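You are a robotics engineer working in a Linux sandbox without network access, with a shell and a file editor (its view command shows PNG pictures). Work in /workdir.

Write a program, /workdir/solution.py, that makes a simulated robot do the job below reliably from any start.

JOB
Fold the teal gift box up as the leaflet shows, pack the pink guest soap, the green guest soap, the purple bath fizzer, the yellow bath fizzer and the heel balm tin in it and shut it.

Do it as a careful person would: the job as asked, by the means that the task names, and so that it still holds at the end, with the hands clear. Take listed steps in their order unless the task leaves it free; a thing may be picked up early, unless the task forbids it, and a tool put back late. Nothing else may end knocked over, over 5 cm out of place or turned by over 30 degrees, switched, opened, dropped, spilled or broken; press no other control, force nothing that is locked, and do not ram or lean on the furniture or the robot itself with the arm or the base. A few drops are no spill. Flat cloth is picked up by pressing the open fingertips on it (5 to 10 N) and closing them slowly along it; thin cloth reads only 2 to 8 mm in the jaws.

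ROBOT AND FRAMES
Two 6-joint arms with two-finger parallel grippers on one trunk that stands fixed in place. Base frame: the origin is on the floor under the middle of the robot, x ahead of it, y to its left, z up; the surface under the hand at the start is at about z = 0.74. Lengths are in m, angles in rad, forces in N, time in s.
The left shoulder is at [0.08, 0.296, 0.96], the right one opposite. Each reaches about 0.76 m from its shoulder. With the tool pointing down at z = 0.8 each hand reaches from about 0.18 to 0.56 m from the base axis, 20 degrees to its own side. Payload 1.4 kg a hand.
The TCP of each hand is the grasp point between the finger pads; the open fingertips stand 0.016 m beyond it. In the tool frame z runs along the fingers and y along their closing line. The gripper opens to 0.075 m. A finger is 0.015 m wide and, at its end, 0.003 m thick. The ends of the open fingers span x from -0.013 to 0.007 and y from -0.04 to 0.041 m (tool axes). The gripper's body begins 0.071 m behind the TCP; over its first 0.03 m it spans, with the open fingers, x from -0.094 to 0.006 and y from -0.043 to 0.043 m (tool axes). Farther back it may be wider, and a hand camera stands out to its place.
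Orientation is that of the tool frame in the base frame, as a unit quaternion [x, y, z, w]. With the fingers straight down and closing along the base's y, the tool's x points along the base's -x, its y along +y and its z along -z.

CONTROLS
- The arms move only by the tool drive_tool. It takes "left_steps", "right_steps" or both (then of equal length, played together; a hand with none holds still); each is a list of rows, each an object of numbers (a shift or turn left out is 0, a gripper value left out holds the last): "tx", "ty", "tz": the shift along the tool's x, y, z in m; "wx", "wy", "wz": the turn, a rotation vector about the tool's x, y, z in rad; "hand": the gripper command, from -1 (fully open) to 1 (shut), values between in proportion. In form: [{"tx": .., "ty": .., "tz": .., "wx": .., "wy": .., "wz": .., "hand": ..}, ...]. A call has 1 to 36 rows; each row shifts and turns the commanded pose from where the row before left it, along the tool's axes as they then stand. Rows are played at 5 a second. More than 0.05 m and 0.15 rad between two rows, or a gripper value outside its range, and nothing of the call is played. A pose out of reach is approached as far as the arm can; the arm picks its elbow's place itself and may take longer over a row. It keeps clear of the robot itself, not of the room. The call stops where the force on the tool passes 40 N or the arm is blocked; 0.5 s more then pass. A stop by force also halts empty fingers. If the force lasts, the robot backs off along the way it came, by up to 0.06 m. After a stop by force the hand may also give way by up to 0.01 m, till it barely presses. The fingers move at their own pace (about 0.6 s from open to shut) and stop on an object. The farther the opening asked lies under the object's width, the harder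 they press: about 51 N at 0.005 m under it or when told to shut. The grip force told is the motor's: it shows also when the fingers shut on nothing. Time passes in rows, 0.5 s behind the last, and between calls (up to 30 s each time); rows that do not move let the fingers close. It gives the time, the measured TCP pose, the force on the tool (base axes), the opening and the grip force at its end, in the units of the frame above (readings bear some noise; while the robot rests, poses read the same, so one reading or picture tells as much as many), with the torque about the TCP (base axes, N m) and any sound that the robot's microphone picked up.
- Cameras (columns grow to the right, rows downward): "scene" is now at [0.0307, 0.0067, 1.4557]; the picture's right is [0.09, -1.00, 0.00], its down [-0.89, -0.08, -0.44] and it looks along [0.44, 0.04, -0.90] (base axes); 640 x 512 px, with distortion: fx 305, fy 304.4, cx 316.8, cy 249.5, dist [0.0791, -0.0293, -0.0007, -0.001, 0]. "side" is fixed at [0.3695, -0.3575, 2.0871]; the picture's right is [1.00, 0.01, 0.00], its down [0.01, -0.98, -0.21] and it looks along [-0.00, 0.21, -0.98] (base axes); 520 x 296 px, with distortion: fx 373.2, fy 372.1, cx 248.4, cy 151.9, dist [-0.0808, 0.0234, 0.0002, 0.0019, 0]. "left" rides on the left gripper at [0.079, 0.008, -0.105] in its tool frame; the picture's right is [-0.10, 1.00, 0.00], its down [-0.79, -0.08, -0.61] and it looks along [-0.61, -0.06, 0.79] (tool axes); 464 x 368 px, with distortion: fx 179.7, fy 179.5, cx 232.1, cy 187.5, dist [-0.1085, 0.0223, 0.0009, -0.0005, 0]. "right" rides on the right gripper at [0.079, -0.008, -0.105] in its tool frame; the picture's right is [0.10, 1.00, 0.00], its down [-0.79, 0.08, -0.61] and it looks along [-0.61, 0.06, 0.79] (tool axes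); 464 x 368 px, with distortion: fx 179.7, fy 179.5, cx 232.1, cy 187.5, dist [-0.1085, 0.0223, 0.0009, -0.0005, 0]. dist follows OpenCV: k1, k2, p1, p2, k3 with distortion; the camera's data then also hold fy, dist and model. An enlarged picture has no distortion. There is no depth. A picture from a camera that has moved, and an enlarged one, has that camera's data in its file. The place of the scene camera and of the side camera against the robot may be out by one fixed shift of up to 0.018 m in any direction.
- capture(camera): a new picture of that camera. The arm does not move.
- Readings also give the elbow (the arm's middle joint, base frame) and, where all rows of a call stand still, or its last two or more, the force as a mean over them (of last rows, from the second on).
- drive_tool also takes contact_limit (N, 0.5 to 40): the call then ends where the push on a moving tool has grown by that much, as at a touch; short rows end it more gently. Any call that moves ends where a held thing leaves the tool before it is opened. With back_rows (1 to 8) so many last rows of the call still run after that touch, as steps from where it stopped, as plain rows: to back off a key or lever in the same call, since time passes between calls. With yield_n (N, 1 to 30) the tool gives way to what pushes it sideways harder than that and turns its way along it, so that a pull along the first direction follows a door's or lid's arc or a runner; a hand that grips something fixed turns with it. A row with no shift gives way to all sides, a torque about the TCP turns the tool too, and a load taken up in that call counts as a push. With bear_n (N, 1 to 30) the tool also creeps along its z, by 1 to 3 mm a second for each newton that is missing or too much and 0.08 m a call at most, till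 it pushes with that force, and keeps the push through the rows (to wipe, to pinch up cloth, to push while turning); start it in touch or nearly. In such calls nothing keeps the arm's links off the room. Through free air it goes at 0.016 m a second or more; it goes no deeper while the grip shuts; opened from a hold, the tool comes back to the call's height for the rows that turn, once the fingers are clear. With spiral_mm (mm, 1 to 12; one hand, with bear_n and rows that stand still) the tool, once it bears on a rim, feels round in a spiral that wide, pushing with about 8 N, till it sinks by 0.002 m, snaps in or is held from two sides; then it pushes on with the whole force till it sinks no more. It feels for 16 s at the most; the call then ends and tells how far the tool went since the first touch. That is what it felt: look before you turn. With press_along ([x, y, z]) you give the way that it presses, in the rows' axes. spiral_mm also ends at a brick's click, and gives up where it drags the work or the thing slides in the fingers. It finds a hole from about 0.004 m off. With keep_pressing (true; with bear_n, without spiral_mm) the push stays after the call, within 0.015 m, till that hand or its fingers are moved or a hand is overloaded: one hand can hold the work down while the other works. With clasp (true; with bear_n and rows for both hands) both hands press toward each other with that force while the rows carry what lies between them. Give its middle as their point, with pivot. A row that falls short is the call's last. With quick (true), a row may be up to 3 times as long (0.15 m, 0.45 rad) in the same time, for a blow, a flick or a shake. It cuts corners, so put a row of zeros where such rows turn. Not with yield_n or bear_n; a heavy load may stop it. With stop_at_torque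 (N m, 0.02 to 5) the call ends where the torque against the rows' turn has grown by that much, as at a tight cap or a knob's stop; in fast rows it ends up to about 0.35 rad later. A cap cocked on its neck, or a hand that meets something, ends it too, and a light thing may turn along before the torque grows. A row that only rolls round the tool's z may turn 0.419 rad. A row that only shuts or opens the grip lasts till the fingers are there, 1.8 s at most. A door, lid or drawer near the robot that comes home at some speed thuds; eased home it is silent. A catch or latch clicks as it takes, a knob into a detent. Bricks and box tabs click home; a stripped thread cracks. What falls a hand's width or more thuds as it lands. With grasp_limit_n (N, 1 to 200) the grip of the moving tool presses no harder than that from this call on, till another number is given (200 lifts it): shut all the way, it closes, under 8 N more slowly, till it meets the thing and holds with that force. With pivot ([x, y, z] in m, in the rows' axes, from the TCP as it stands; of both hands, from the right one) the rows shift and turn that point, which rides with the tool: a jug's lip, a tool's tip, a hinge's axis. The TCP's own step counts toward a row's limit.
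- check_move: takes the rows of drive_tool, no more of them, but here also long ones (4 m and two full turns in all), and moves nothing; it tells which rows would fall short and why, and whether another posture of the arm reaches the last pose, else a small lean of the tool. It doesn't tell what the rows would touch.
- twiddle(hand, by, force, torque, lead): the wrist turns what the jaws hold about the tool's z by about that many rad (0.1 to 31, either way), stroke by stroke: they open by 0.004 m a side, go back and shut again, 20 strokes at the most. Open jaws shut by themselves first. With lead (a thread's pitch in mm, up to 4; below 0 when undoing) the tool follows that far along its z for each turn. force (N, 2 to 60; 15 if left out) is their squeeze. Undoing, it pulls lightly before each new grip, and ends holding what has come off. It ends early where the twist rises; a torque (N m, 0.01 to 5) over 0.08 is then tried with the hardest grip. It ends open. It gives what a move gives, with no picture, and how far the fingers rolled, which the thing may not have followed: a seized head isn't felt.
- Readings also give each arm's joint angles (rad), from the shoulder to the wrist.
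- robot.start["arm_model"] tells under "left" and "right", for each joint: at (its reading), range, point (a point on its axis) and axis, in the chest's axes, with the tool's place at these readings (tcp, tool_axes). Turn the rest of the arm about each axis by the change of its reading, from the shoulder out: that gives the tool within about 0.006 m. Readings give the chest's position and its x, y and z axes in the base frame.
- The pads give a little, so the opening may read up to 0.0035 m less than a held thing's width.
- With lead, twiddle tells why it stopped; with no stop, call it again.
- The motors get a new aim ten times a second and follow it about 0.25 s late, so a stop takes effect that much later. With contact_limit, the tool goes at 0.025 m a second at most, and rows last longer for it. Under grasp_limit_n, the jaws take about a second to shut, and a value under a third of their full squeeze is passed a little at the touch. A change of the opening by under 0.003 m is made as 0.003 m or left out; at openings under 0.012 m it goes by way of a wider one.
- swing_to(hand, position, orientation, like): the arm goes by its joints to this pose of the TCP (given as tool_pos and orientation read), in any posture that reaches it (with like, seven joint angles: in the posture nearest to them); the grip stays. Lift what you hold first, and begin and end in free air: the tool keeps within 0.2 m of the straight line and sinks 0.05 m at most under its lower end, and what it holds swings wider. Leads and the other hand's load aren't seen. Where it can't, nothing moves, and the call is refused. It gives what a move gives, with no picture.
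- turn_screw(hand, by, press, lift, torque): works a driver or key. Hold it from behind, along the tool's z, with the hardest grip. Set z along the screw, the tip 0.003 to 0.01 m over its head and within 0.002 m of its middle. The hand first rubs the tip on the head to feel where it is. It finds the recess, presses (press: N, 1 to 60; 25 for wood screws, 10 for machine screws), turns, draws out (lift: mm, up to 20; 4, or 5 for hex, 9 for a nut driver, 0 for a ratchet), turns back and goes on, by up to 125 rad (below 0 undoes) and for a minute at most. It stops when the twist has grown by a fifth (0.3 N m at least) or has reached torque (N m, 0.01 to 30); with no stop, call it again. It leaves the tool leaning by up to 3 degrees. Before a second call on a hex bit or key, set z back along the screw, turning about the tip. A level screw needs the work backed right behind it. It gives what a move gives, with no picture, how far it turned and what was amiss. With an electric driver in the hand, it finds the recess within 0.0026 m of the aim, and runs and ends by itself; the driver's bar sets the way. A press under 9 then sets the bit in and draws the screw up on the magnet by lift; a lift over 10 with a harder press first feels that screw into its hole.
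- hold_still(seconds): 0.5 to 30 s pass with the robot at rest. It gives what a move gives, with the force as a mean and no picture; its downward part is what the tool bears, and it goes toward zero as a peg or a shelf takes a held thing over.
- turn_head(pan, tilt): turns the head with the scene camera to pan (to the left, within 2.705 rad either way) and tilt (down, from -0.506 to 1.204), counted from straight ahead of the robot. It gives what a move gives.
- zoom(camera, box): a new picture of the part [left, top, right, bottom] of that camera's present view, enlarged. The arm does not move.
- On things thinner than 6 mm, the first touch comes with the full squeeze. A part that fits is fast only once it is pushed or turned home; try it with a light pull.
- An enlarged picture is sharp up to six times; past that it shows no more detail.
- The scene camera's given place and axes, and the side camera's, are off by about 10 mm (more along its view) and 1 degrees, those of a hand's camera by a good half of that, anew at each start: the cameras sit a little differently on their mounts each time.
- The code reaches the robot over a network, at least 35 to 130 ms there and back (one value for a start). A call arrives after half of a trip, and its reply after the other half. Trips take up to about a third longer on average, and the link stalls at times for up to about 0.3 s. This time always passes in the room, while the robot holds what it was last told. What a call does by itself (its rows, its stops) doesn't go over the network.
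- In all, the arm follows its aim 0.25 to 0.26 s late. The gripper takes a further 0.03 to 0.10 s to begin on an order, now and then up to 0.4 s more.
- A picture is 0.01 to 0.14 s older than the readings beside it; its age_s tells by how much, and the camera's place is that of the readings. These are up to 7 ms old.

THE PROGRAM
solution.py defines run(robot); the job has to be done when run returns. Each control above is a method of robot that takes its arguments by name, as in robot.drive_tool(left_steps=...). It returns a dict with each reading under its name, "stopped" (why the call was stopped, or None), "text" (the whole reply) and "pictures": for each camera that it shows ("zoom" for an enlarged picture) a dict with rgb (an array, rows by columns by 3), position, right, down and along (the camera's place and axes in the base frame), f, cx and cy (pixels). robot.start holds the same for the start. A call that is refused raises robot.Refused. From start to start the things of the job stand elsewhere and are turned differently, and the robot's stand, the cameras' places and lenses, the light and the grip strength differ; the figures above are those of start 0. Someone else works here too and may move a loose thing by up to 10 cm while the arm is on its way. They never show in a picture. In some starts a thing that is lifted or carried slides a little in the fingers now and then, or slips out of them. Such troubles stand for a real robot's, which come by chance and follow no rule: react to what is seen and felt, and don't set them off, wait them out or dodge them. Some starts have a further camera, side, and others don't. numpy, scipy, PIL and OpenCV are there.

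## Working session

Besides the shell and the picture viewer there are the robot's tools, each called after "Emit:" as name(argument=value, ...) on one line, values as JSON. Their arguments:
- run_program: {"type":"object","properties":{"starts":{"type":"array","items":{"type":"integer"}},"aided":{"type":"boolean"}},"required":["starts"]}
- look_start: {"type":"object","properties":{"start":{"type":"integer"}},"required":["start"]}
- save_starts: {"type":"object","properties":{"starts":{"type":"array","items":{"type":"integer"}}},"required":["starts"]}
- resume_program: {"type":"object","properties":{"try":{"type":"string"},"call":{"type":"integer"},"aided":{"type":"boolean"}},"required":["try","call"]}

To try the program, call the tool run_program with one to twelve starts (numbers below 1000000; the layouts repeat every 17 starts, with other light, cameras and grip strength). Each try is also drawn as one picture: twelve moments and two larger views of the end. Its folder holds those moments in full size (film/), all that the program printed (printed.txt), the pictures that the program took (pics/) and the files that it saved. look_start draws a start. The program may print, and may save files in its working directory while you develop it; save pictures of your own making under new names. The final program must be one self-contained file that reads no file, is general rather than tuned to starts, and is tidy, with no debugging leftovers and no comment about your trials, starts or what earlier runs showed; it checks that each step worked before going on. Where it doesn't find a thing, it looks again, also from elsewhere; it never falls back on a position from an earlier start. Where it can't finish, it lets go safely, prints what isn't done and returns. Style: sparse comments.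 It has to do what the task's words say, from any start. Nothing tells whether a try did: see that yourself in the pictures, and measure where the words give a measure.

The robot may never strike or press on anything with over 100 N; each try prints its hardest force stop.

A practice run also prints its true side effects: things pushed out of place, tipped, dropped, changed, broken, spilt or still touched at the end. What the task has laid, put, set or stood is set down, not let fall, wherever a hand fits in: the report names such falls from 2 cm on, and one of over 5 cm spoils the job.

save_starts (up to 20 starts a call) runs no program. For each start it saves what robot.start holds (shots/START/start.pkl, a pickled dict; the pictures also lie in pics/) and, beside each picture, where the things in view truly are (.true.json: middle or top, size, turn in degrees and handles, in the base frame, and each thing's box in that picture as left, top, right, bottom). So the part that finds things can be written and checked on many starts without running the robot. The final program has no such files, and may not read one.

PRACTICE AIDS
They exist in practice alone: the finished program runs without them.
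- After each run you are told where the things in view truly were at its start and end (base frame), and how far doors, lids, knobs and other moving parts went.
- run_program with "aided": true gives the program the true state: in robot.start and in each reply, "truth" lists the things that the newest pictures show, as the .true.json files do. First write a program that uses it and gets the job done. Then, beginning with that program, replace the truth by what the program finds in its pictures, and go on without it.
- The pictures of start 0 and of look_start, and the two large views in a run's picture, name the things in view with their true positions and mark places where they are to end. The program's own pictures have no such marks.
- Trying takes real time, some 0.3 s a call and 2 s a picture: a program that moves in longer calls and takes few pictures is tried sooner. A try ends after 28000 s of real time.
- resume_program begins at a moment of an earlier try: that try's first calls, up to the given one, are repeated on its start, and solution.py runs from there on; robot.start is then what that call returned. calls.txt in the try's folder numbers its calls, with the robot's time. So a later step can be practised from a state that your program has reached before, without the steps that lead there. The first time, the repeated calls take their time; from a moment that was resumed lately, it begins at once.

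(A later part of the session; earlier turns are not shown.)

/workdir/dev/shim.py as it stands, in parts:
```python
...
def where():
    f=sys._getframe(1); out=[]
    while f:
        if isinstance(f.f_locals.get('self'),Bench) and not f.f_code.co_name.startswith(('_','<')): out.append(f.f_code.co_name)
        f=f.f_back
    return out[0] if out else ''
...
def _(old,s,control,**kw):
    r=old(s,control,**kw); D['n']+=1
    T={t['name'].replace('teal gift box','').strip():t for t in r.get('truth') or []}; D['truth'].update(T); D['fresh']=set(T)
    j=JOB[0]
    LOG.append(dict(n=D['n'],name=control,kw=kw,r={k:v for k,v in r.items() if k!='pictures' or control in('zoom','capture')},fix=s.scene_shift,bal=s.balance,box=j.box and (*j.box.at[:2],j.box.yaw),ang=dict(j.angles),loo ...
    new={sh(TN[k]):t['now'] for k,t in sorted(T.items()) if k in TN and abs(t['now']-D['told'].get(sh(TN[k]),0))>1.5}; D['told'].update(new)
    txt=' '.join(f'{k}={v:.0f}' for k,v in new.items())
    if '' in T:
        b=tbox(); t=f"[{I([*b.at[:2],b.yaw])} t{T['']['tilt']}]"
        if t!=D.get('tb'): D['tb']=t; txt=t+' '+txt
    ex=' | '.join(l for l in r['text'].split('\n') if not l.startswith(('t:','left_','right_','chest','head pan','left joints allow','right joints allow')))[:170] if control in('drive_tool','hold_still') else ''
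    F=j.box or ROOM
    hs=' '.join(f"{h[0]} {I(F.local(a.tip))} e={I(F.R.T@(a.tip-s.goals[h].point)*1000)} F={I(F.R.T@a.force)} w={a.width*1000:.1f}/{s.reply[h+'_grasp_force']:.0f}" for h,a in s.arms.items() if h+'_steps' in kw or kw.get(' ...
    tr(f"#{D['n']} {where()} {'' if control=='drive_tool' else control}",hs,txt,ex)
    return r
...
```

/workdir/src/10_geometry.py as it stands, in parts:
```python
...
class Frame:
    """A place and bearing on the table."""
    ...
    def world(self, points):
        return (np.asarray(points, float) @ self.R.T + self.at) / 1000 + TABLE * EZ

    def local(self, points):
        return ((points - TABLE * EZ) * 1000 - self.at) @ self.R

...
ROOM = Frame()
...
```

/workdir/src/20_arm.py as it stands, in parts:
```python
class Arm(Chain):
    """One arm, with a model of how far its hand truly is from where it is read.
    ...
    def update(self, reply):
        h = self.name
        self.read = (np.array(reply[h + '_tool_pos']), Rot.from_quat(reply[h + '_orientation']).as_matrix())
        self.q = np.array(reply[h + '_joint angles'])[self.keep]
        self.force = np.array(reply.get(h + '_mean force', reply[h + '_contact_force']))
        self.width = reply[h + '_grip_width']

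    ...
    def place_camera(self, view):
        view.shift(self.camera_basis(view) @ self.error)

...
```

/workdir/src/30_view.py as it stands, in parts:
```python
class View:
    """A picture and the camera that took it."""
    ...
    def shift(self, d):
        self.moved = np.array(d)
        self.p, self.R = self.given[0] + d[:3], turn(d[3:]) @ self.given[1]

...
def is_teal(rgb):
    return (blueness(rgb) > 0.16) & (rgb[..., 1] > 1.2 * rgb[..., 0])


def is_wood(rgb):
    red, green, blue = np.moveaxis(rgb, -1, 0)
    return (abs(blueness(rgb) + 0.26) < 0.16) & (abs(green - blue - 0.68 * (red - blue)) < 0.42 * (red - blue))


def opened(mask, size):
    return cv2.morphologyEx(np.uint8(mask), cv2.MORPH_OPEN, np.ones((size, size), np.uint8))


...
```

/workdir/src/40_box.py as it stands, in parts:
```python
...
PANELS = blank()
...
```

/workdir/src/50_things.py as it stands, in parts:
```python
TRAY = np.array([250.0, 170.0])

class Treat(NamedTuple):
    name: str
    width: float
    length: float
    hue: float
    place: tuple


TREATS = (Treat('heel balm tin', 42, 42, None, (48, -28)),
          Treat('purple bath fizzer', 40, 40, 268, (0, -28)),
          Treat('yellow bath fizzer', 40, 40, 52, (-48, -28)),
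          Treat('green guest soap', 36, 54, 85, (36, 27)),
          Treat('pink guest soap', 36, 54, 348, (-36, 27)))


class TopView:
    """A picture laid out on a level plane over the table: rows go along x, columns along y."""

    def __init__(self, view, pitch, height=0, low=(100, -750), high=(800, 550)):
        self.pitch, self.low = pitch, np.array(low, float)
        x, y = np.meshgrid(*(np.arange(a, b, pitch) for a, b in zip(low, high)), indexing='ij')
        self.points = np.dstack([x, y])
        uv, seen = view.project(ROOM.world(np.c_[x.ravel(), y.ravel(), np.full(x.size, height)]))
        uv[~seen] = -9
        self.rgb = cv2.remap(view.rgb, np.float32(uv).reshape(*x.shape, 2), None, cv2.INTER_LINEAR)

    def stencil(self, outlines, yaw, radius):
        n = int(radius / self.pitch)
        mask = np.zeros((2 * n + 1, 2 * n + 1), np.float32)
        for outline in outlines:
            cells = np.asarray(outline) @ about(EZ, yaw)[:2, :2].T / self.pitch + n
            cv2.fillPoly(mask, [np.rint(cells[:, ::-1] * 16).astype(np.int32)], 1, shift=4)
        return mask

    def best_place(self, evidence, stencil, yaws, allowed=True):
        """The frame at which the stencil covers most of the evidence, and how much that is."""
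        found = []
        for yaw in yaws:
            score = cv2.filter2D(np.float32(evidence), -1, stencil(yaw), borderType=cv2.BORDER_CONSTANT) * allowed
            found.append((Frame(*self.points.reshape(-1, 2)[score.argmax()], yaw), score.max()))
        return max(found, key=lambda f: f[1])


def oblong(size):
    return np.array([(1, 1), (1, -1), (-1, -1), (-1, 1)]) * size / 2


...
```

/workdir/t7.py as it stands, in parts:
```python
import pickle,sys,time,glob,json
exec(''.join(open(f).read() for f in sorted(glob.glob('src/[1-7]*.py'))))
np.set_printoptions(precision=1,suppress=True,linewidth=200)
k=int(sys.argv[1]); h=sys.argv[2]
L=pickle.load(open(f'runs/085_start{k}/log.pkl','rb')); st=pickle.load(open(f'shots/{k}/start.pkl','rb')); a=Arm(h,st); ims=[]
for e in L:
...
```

View /tmp/m.png

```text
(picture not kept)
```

```bash
cd /workdir && cut -c1-170 runs/068_start0/printed.txt | head -24; cut -c1-150 runs/072_start0/printed.txt; sed -n 8,24p runs/082_start0/printed.txt | cut -c1-150; grep -h -E '^[0-9]+ (side|wing|flap)' runs/053_start0/printed.txt runs/074_start0/printed.txt; ls runs/072_start0 | head -20
```

```text
       [379 -197 -9 t0] 
#109 pinch l -11,160,20 e=-1,1,2 F=-2,1,1 w=2.3/31 [385 -198 -8 t0] inner=33 sideF=92 top=6 
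#110 up l -12,151,48 e=-2,1,-1 F=-1,-0,2 w=2.3/32 [384 -200 -7 t0] front=26 inner=23 earBF=83 top=2 
#111 deep l -11,128,26 e=-1,1,4 F=-2,2,2 w=3.0/30 [384 -200 -7 t0] inner=10 earFF=88 top=15 
#112 top l -12,130,11 e=-2,-2,3 F=-2,3,10 w=3.5/34 [384 -200 -7 t0] front=-0 inner=25 top=87 
#114 front l -13,118,43 e=-3,10,-2 F=-1,5,-2 w=2.8/30 [384 -200 -7 t0] front=41 inner=13 top=65 
#116 rel l -10,108,106 e=-0,2,-4 F=-0,0,-2 w=29.7/0 [384 -200 -7 t0] front=18 inner=20 top=49 
MARK topped call 117 t 285.0
#118 under l -9,100,36 e=1,1,2 F=-3,2,1 w=75.0/0 [384 -200 -7 t0]  
119 A [-10.  85.  55.] e [ 0.  3. -7.] F [ 0. -2.  1.] [384 -200 -7 t0] front=40
120 A [-9. 79. 56.] e [  1.   9. -11.] F [-0.4 -3.7  2.1] [384 -200 -7 t0] front=48
121 A [-10.  59.  65.] e [ 0. -1. -2.] F [-0.8 -5.3  2.2] [384 -201 -7 t0] front=88 earFN=90
122 A [-11.  64.  58.] e [-1.  0.  0.] F [-1.2 -4.5  2.9] [384 -201 -7 t0] front=90 earFF=90 earFN=93
123 A [-11.  64.  54.] e [-1. -0.  2.] F [-1.  -3.7  0.7] [384 -201 -7 t0] inner=24 top=58
124 A [-12.  61.  49.] e [-2. -2.  4.] F [-0.6 -3.1 -2.9] [384 -201 -7 t0] inner=30 earFN=96 top=67
125 A [-11.  62.  45.] e [-1. -3.  5.] F [-0.  -2.4 -5.9] [384 -201 -7 t0] inner=42 sideN=87 top=69
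126 A [-13.  65.  23.] e [ -3.  -2. -10.] F [ 0.6 -0.6 -8.2] [384 -201 -7 t0] inner=50 earFN=92 sideN=90 top=96
127 A [-13.  69.  19.] e [-3. -2. -7.] F [ 0.1  0.3 -5.9] [384 -201 -7 t0] inner=58
MARK half call 129 t 300.4
#130 squeeze l -13,69,19 e=-3,-9,-4 F=-2,2,5 w=23.7/17 [384 -201 -7 t0] inner=62 earFN=90 
MARK sq call 132 t 303.9
#133 open l -12,72,19 e=-2,-7,-4 F=-2,2,-1 w=23.7/7 [384 -201 -7 t0]  
       [384 -201 -7 t0] 
MARK rolled call 135 t 306.6
#136 open l -62,402,146 e=-2,2,-4 F=2,-0,-1 w=30.6/0 [385 -202 -7 t0] inner=104 sideN=88 
       [385 -202 -7 t0] top=75
140 A [-0. 75. 61.] e [-0. -1.  2.] F [0. 0. 0.] [385 -202 -7 t0] 
141 A [ 0. 76. 60.] e [ 0. -0.  1.] F [ 0.1  0.1 -0.6] [385 -202 -7 t0] 
#142 None r 0,75,57 e=0,-1,2 F=-1,-0,9 w=0.0/0 [385 -202 -7 t0] inner=98 top=81 heard: click, click
142 A [ 0. 75. 57.] e [ 0. -1.  2.] F [ 0.1  0.2 -7. ] [385 -202 -7 t0] 
143 A [ 0. 77. 57.] e [0. 1. 2.] F [  0.2   0.3 -16.6] [385 -202 -7 t0] inner=95 top=84
144 A [ 2. 76. 56.] e [ 2. -0.  1.] F [  0.3   0.2 -24.1] [385 -202 -7 t0] inner=89 top=90
145 A [-1. 75. 54.] e [-1. -1. -1.] F [  0.2   0.3 -30.5] [385 -202 -7 t0] 
146 A [-1. 75. 52.] e [-1. -1. -3.] F [  0.2   0.3 -35. ] [385 -202 -7 t0] 
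90.4 90.9 88.3
#147 off r 0,73,86 e=0,-3,-4 F=3,3,-1 w=0.0/0 [385 -202 -7 t0]  
89.5 90.9 88.3
MARK seated call 148 t 332.2
#248 lift r -27,-147,216 e=-2,-0,1 F=1,-1,-0 w=2.5/21 [390 -87 1 t0] lid=12 flap=42 
#251 free r -25,-267,161 e=-0,-0,-3 F=-2,1,-2 w=30.6/0 [390 -87 0 t0] lid=-0 flap=59 
MARK raised call 252 t 630.2
       [390 -87 0 t0] 
#255 up r 0,-52,180 e=0,2,1 F=6,-2,0 w=0.0/34 [390 -87 0 t0] lid=14 
#257 ease r 0,-216,134 e=0,2,2 F=-1,1,-1 w=0.0/34 [390 -87 0 t0] lid=1 
#258 stop l -11,87,47 e=-1,2,3 F=-2,2,2 w=0.0/32 [390 -88 0 t0]  
#259 73 r -1,-142,177 e=-1,1,-1 F=1,-1,-1 w=0.0/34 [390 -88 0 t0] lid=3 
#260 94 r -0,-76,182 e=-0,2,-2 F=-3,-1,-1 w=0.0/34 [390 -88 0 t0] lid=6 
#261 110 r 1,-43,172 e=1,-0,0 F=-1,-1,1 w=0.0/35 [390 -88 0 t0] lid=19 
#262 125 r 0,-17,153 e=0,0,1 F=-0,-1,2 w=0.0/34 [390 -88 0 t0] lid=34 
#263 145 r -0,5,119 e=-0,0,2 F=-0,-2,2 w=0.0/34 [390 -88 0 t0] back=90 lid=54 
       [390 -88 0 t0] 
MARK half call 265 t 660.9
       [390 -88 0 t0] 
  settle [ 2. 11. -2. -1.  2. -1.] [0.6 0.4 4.3]
  settle [ 2.  3. -8.  6. -2. -1.] [-0.6  1.2 -0.6]
56 sideF |1/47.8/15 >57/46.7/15 =27/57.5/0 |31/38.9/7 >88/38.0/12 |f80/2.5/22 >142/4.8/19 =86/29.7/0
71 sideN |0/47.6/14 >51/47.4/14 =22/57.3/0 |23/44.6/10 >75/41.9/11 |f75/2.5/21 >142/3.7/18 =84/29.7/0
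168 wingF |2/43.2/15 >59/38.9/14 =29/48.5/0 |34/30.8/8 >91/31.7/13 |f80/2.3/21 >136/2.3/21 v162/8.5/27 =95/30.4/0
188 wingN |0/39.1/15 >46/38.4/15 =16/49.2/0 |17/38.4/7 >64/37.5/9 |34/33.4/6 >81/32.2/6 |f76/2.3/20 >130/2.3/19 v164/9.2/20 =96/30.4/0
209 flap |0/41.6/16 >59/25.5/16 =12/52.0/0 |12/40.5/10 >73/32.9/10 |54/23.0/3 >110/20.0/13 |f77/2.5/22 >134/2.5/22 v139/3.0/26 =81/30.6/0
calls.txt
film
film.png
log.pkl
mark_seated.pkl
pics
printed.txt
solution.py
```

```bash
cd /workdir && sed -n '/^def main/,$p' runs/072_start0/solution.py | cut -c1-330; sed -n '/^def main/,$p' runs/071_start0/solution.py | cut -c1-330; sed -n '/^def main/,$p' runs/081_start0/solution.py | cut -c1-330;  sed -n '/^def main/,$p' runs/082_start0/solution.py | cut -c1-230; grep -E 'ear|\[' runs/067_start0/printed.txt | cut -c1-140
```

```text
def main(x):
    R=tool(0,28,180); x.strict=True
    x.go(left=[([-10,78,16],R,30)]*4+[([-10,78,90],R,30),([-60,400,150],tool(0,0,150),30)],tag='open')
    unpress(x); x.look([0,60,20],0.3)
    R=tool(0,0,255)
    x.go(right=[([0,76,90],R,0),([0,76,62],R,0),([0,76,62],R,0)],w=0.145)
    servo(x,'right',[([0,76,59],R,0,np.zeros(3),0)]*2+[([0,76,55],R,0,np.array([0,0,-N]),0) for N in(6,15,22,28,33)],cap=35,v=4)
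    print(x.th('front'),x.th('top'),x.th('inner'))
    x.go(right=[([0,76,56],R,0),([0,76,90],R,0)],tag='off')
    print(x.th('front'),x.th('top'),x.th('inner'))
    x.mark('seated')
def main(x):
    T=lambda l:rot([1,0,0],-D2(l))@tool(0,28,180); R=T(0); x.strict=False
    x.go(left=[([-10,70,17],T(-4),0,[0,0,-3])]*3+[([-10,Y,17],T(l),0) for Y,l in((72,1),(74,5),(76,8),(77,7),(78,3),(78,0),(78,0))],v=3,opts=dict(grasp_limit_n=200),tag='squeeze')
    for l in(-5,4,-6,0): x.go(left=[([-10,78,16],T(l),0,[0,0,-3])]*3,tag=f'rock{l}'); print(x.th('front'),x.th('top'),x.th('inner'))
    x.mark('home')
    x.go(left=[([-10,78,16],R,13)]*4,tag='ease')
    x.go(left=[([-10,78,16],R,30)]*5,tag='open')
def main(x):
    if x.robot.start['t']>0:
        x.n=203
        for h,a in x.arm.items(): a.update(x.robot.start); a.aim=a.read; x.goal[h]=(a.tip,a.pose[1])
    x.look([0,-200,20],0.5)
    x.go(right=[([0,-305,80],tool(0,0,180),50),([-30,-280,150],tool(0,0,180),50)])
    resync(x,'left'); resync(x,'right')
    carry(x,(0.385,-0.085),0); nudge(x,1); x.go(right=[([-30,-280,150],tool(0,0,180),50)])
    pack(x)
    x.mark('packed')
    raise_lid(x)
    sweep(x)
    x.mark('half')
    tuck(x)
def main(x):
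    x.look([0,-200,20],0.4)
    c=Crease(x,'wingF',(87.3,-225),0,42.9,270,most=55); c.flatten(); print(*c.out)
    raise_lid(x)
    x.mark('raised')
    sweep(x)
    x.look([0,20,70],0.33)
    x.mark('half')
    if x.th('lid')>48: tuck(x)
       [380 -202 -7 t0] earBN=-6 earFN=-6 sideN=84
|1/47.1/15 >45/45.5/15 =20/54.5/0 [379 -201 -7 t0] inner=20 sideF=83
       [379 -201 -7 t0] 
#83 ear r 74,39,34 e=-1,-2,-3 F=-3,-2,8 w=2.1/51 [382 -208 -4 t0] earFF=148 sideF=86 
       [381 -209 -4 t0] earFF=84
#89 ear r -80,47,38 e=-1,-3,1 F=-1,-2,10 w=2.1/44 [376 -212 -6 t0] earFN=150 
       [376 -212 -6 t0] earFN=87
#95 ear r 74,-45,36 e=-0,-3,-2 F=-2,-4,7 w=2.3/51 [383 -206 -11 t0] earBF=148 sideF=87 
       [382 -203 -11 t0] earBF=86
#101 ear r -79,-50,38 e=-0,-0,0 F=2,-1,10 w=2.1/51 [379 -198 -8 t0] sideF=86 earBN=149 sideN=87 
       [379 -197 -9 t0] earBN=86 sideN=85
MARK ears call 105 t 251.2
```

```bash
cd /workdir && python - <<'E'
s=open('src/50_things.py').read()
a=s.index("class Treat"); b=s.index("class TopView")
s=s[:a]+'''class Treat(NamedTuple):
    """Something to pack: its size, its colour (hue, leeway, least saturation), its place in the box, and how far
    the hand leans to reach there."""
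    name: str
    width: float
    length: float
    colour: tuple
    place: tuple
    lean: float


TREATS = (Treat('heel balm tin', 42, 42, None, (50, -26), 25),
          Treat('purple bath fizzer', 40, 40, (265, 25, 0.18), (0, -36), 18),
          Treat('yellow bath fizzer', 40, 40, (52, 10, 0.5), (-50, -26), 15),
          Treat('green guest soap', 36, 54, (90, 28, 0.18), (36, 29), 20),
          Treat('pink guest soap', 36, 54, (342, 24, 0.14), (-36, 29), 15))


'''+s[b:]
s+='''

def find_tin(view, low, high):
    """The tin's lid is a pale label with dark print, in a darker ring."""
    top = TopView(view, 1, 21, low, high)
    light = np.log(top.rgb.min(2) + 8)
    x, y = np.mgrid[-22:23, -22:23]
    radius, sector = np.hypot(x, y), np.degrees(np.arctan2(y, x)) % 360 // 45

    def mean(inner, outer, part=True):
        kernel = np.float32((radius >= inner) & (radius <= outer) & part)
        return cv2.filter2D(light, -1, kernel / kernel.sum())

    label = np.array([mean(13.5, 16.5, sector == k) for k in range(8)])
    ring = np.array([mean(18, 20.5, sector == k) for k in range(8)])
    score = np.minimum(label - ring, 0.5).mean(0) - label.std(0) + 2 * np.minimum(label.mean(0) - mean(0, 10), 0.08)
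    cell = np.unravel_index(score.argmax(), score.shape)
    return Frame(*top.points[cell]) if score[cell] > 0.25 else None


def find_treat(view, treat, low=(150, -450), high=(750, 450)):
    if treat.colour is None:
        return find_tin(view, low, high)
    top = TopView(view, 1, 13, low, high)
    hue, saturation, value = cv2.split(cv2.cvtColor(cv2.blur(top.rgb, (3, 3)) / 255, cv2.COLOR_RGB2HSV))
    wanted, leeway, least = treat.colour
    mask = opened((abs((hue - wanted + 180) % 360 - 180) < leeway) & (saturation > least) & (value > 0.15), 5)
    found = []
    for contour in cv2.findContours(mask, cv2.RETR_EXTERNAL, cv2.CHAIN_APPROX_NONE)[0]:
        middle, size, yaw = cv2.minAreaRect(np.float32(contour[:, 0, ::-1] + top.low))
        excess = np.sort(size) - (treat.width, treat.length)
        if excess.min() > -6 and excess.max() < 20:
            yaw = (yaw + 90 * (size[1] > size[0]) + 90) % 180 - 90
            found.append((value[int(middle[0] - low[0]), int(middle[1] - low[1])], *middle, yaw))
    return Frame(*max(found)[1:]) if found else None


def find_tray(view, near):
    top = TopView(view, 2, 6, near - 240, near + 240)
    pale = np.where(is_wood(top.rgb) | is_teal(top.rgb), -1, 1) * top.rgb.any(2)

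    def stencil(yaw):
        return 2 * top.stencil([oblong(TRAY)], yaw, 180) - top.stencil([oblong(TRAY + 30)], yaw, 180)

    allowed = np.linalg.norm(top.points - near, axis=2) < 130
    frame, _ = top.best_place(pale, stencil, range(-88, 90, 4), allowed)
    frame, score = top.best_place(pale, stencil, frame.yaw + np.arange(-2, 2.1, 0.5), allowed)
    return frame if score > 0.8 * abs(stencil(0)).sum() else None


class FreeTable(TopView):
    """Where the table is bare but for the box and the tray."""

    def __init__(self, view, box, tray):
        super().__init__(view, 4)
        free = np.uint8(is_wood(cv2.blur(self.rgb, (3, 3))))
        for frame, outline in [(box, panel[3]) for panel in PANELS.values()] + [(tray, oblong(TRAY))]:
            corners = ROOM.local(frame.world(np.c_[outline, np.zeros(len(outline))]))
            cells = [np.int32(self.cell(corner)[::-1]) for corner in corners]
            cv2.fillPoly(free, [np.array(cells)], 1)
            cv2.polylines(free, [np.array(cells)], True, 1, 7)
        self.blocked = opened(free == 0, 4)
        self.room = self.pitch * cv2.distanceTransform(1 - self.blocked, cv2.DIST_L2, 5)
        strip = self.blocked[:, self.cell((0, -400))[1]:self.cell((0, 0))[1]]
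        self.near_edge = self.low[0] + self.pitch * np.argmax(strip.mean(1) < 0.1)

    def cell(self, point):
        cell = np.rint((np.array(point[:2]) - self.low) / self.pitch).astype(int)
        return tuple(np.clip(cell, 0, np.array(self.rgb.shape[:2]) - 1))

    def place_for_tray(self, tray, least_y):
        """A place for the tray at least so far left, with room for the hand at its left rim, and easy to reach."""
        stencil = self.stencil([oblong(TRAY + (20, 70)) + (0, 25)], tray.yaw, 210)
        overlap = cv2.filter2D(np.float32(self.blocked), -1, stencil)
        cost = overlap + np.linalg.norm(self.points - (min(tray.at[0], 470), least_y), axis=2)
        cost[self.points[..., 1] < least_y] = np.inf
        return Frame(*self.points.reshape(-1, 2)[cost.argmin()], tray.yaw)
'''
open('src/50_things.py','w').write(s)
E
cat > t9.py <<'E'
import pickle,sys,time,glob,json
exec(''.join(open(f).read() for f in sorted(glob.glob('src/[1-7]*.py'))).replace("    return Frame(*top.points[cell]) if","    m=score.copy(); m[np.linalg.norm(top.points-top.points[cell],axis=2)<15]=-9; print(f'({score[cell]:.2f} {m.max():.2f})',end='')\n    return Frame(*top.points[cell]) if"))
np.set_printoptions(precision=0,suppress=True,linewidth=200); ims=[]
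for d in sorted(glob.glob('runs/085_start*')):
    L=pickle.load(open(d+'/log.pkl','rb')); T={t['name']:t for e in L for t in e['r'].get('truth') or []}
    e=L[-2]; v=View(e['r']['pictures']['zoom'],e['bal']); v.shift(e['fix']); B=Frame(*e['box']); b=T['teal gift box']; TB=Frame(b['centre'][0]*1000,b['centre'][1]*1000,b['yaw']-180)
    o=View(L[-3]['r']['pictures']['scene'],e['bal']); o.shift(e['fix'])
    err=lambda F,t:F and np.r_[(F.at-ROOM.local(B.world(TB.local(np.array(t['centre'])))))[:2],(F.yaw-B.yaw+TB.yaw-t['yaw'])%180-90]
    t0=time.time(); Fs=[find_treat(v,t) for t in TREATS]; print(d[9:],*[err(F,T[t.name]) for F,t in zip(Fs,TREATS)],end=' ')
    tray=find_tray(v,np.mean([F.at[:2] for F in Fs if F],0)); print('tray',tray.at,tray.yaw,'soap tray' in T and err(tray,T['soap tray']),f'{time.time()-t0:.1f}s',end=' ')
    ft=FreeTable(o,B,tray); G=ft.place_for_tray(tray,120); print(ft.near_edge,G.at)
    im=ft.rgb[...,::-1].astype('u1').copy(); im[ft.blocked>0]//=3; cv2.polylines(im,[np.int32([ft.cell(c)[::-1] for c in ROOM.local(G.world(np.c_[oblong(TRAY),[0]*4]))])],True,(0,0,255)); ims.append(im)
    h=[e for e in L if e['name']=='capture' and e['kw']['camera']=='left'][-1]; st=pickle.load(open(f'shots/{d[14:]}/start.pkl','rb')); a=Arm('left',st); a.update(L[h['n']-2]['r']); a.error=L[-1]['err']['left']; w=View(h['r']['pictures']['left']); a.place_camera(w)
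    print('   hand',*[err(find_treat(w,t,F.at[:2]-130,F.at[:2]+130),T[t.name]) for t,F in zip(TREATS,Fs)])
cv2.imwrite('/tmp/m.png',cv2.resize(np.vstack([np.hstack(ims[:3]),np.hstack(ims[3:6])]),None,fx=1.4,fy=1.4))
E
python t9.py
```

```text
(0.65 0.32)start1 [-1.  2. -2.] [-2.  4. -2.] [-2.  3. -2.] [-2.  3.  0.] [-0.  3. -0.] tray [528.  22.   0.] 1.5 [ 1.  2. -0.] 0.9s 204.0 [472. 122.   0.]
(0.55 0.18)   hand [-2.  2. -2.] None None [-1.  4. -0.] [ 0.  3. -5.]
(0.59 0.27)start12 [ 2.  3. -1.] [ 2.  3. -1.] [ 5.  2. 70.] [ 2.  3. -0.] [ 2.  4. -0.] tray [517.  69.   0.] 0.5 [ 4.  4. -1.] 0.9s 232.0 [472. 122.   0.]
(0.31 0.22)   hand [ 5.  6. -1.] [  3.   5. -28.] [ 8.  8. -1.] [5. 5. 1.] [ 4.  7. -0.]
(0.65 0.25)start3 [-1.  3. -6.] [-2.  3. 21.] [ 0.  3. -6.] [-1.  3.  1.] [-0.  3.  1.] tray [408. 107.   0.] 5.5 [-1.  3. -0.] 0.9s 216.0 [408. 122.   0.]
(0.27 0.20)   hand [-1.  3. -6.] [-2.  6. 21.] [-2.  3. -6.] [-2.  5.  1.] [ 1.  5. -0.]
(0.66 0.33)start5 [ 2.  2. -4.] [ 2.  1. -4.] [ 6.  3. 86.] [1. 2. 0.] [1. 2. 1.] tray [528.  24.   0.] 4.0 [ 2.  2. -0.] 0.8s 188.0 [468. 122.   0.]
(0.38 0.24)   hand [ 2.  2. -4.] None None None [1. 2. 0.]
(0.64 0.28)start8 [ 0.  2. -1.] [-0.  1. -1.] [ 2.  3. -1.] [ 0.  1. -0.] [-0.  3.  0.] tray [437.  38.   0.] 1.0 [ 1.  3. -0.] 0.8s 204.0 [436. 122.   0.]
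(0.50 0.13)   hand [ 0.  4. -1.] [-1.  1. 89.] [-1.  4. -1.] [0. 2. 2.] [-1.  4.  0.]
(0.65 0.33)start9 [0. 2. 1.] [-0.  2. 28.] [-1.  2. 31.] [ 0.  2. -2.] [-0.  2.  0.] tray [515. 225.   0.] -1.0 [ 1.  1. -0.] 0.8s 220.0 [472. 122.   0.]
(0.44 0.21)   hand [0. 5. 1.] [-1.  5. 46.] None [ 0.  4. -2.] None
```

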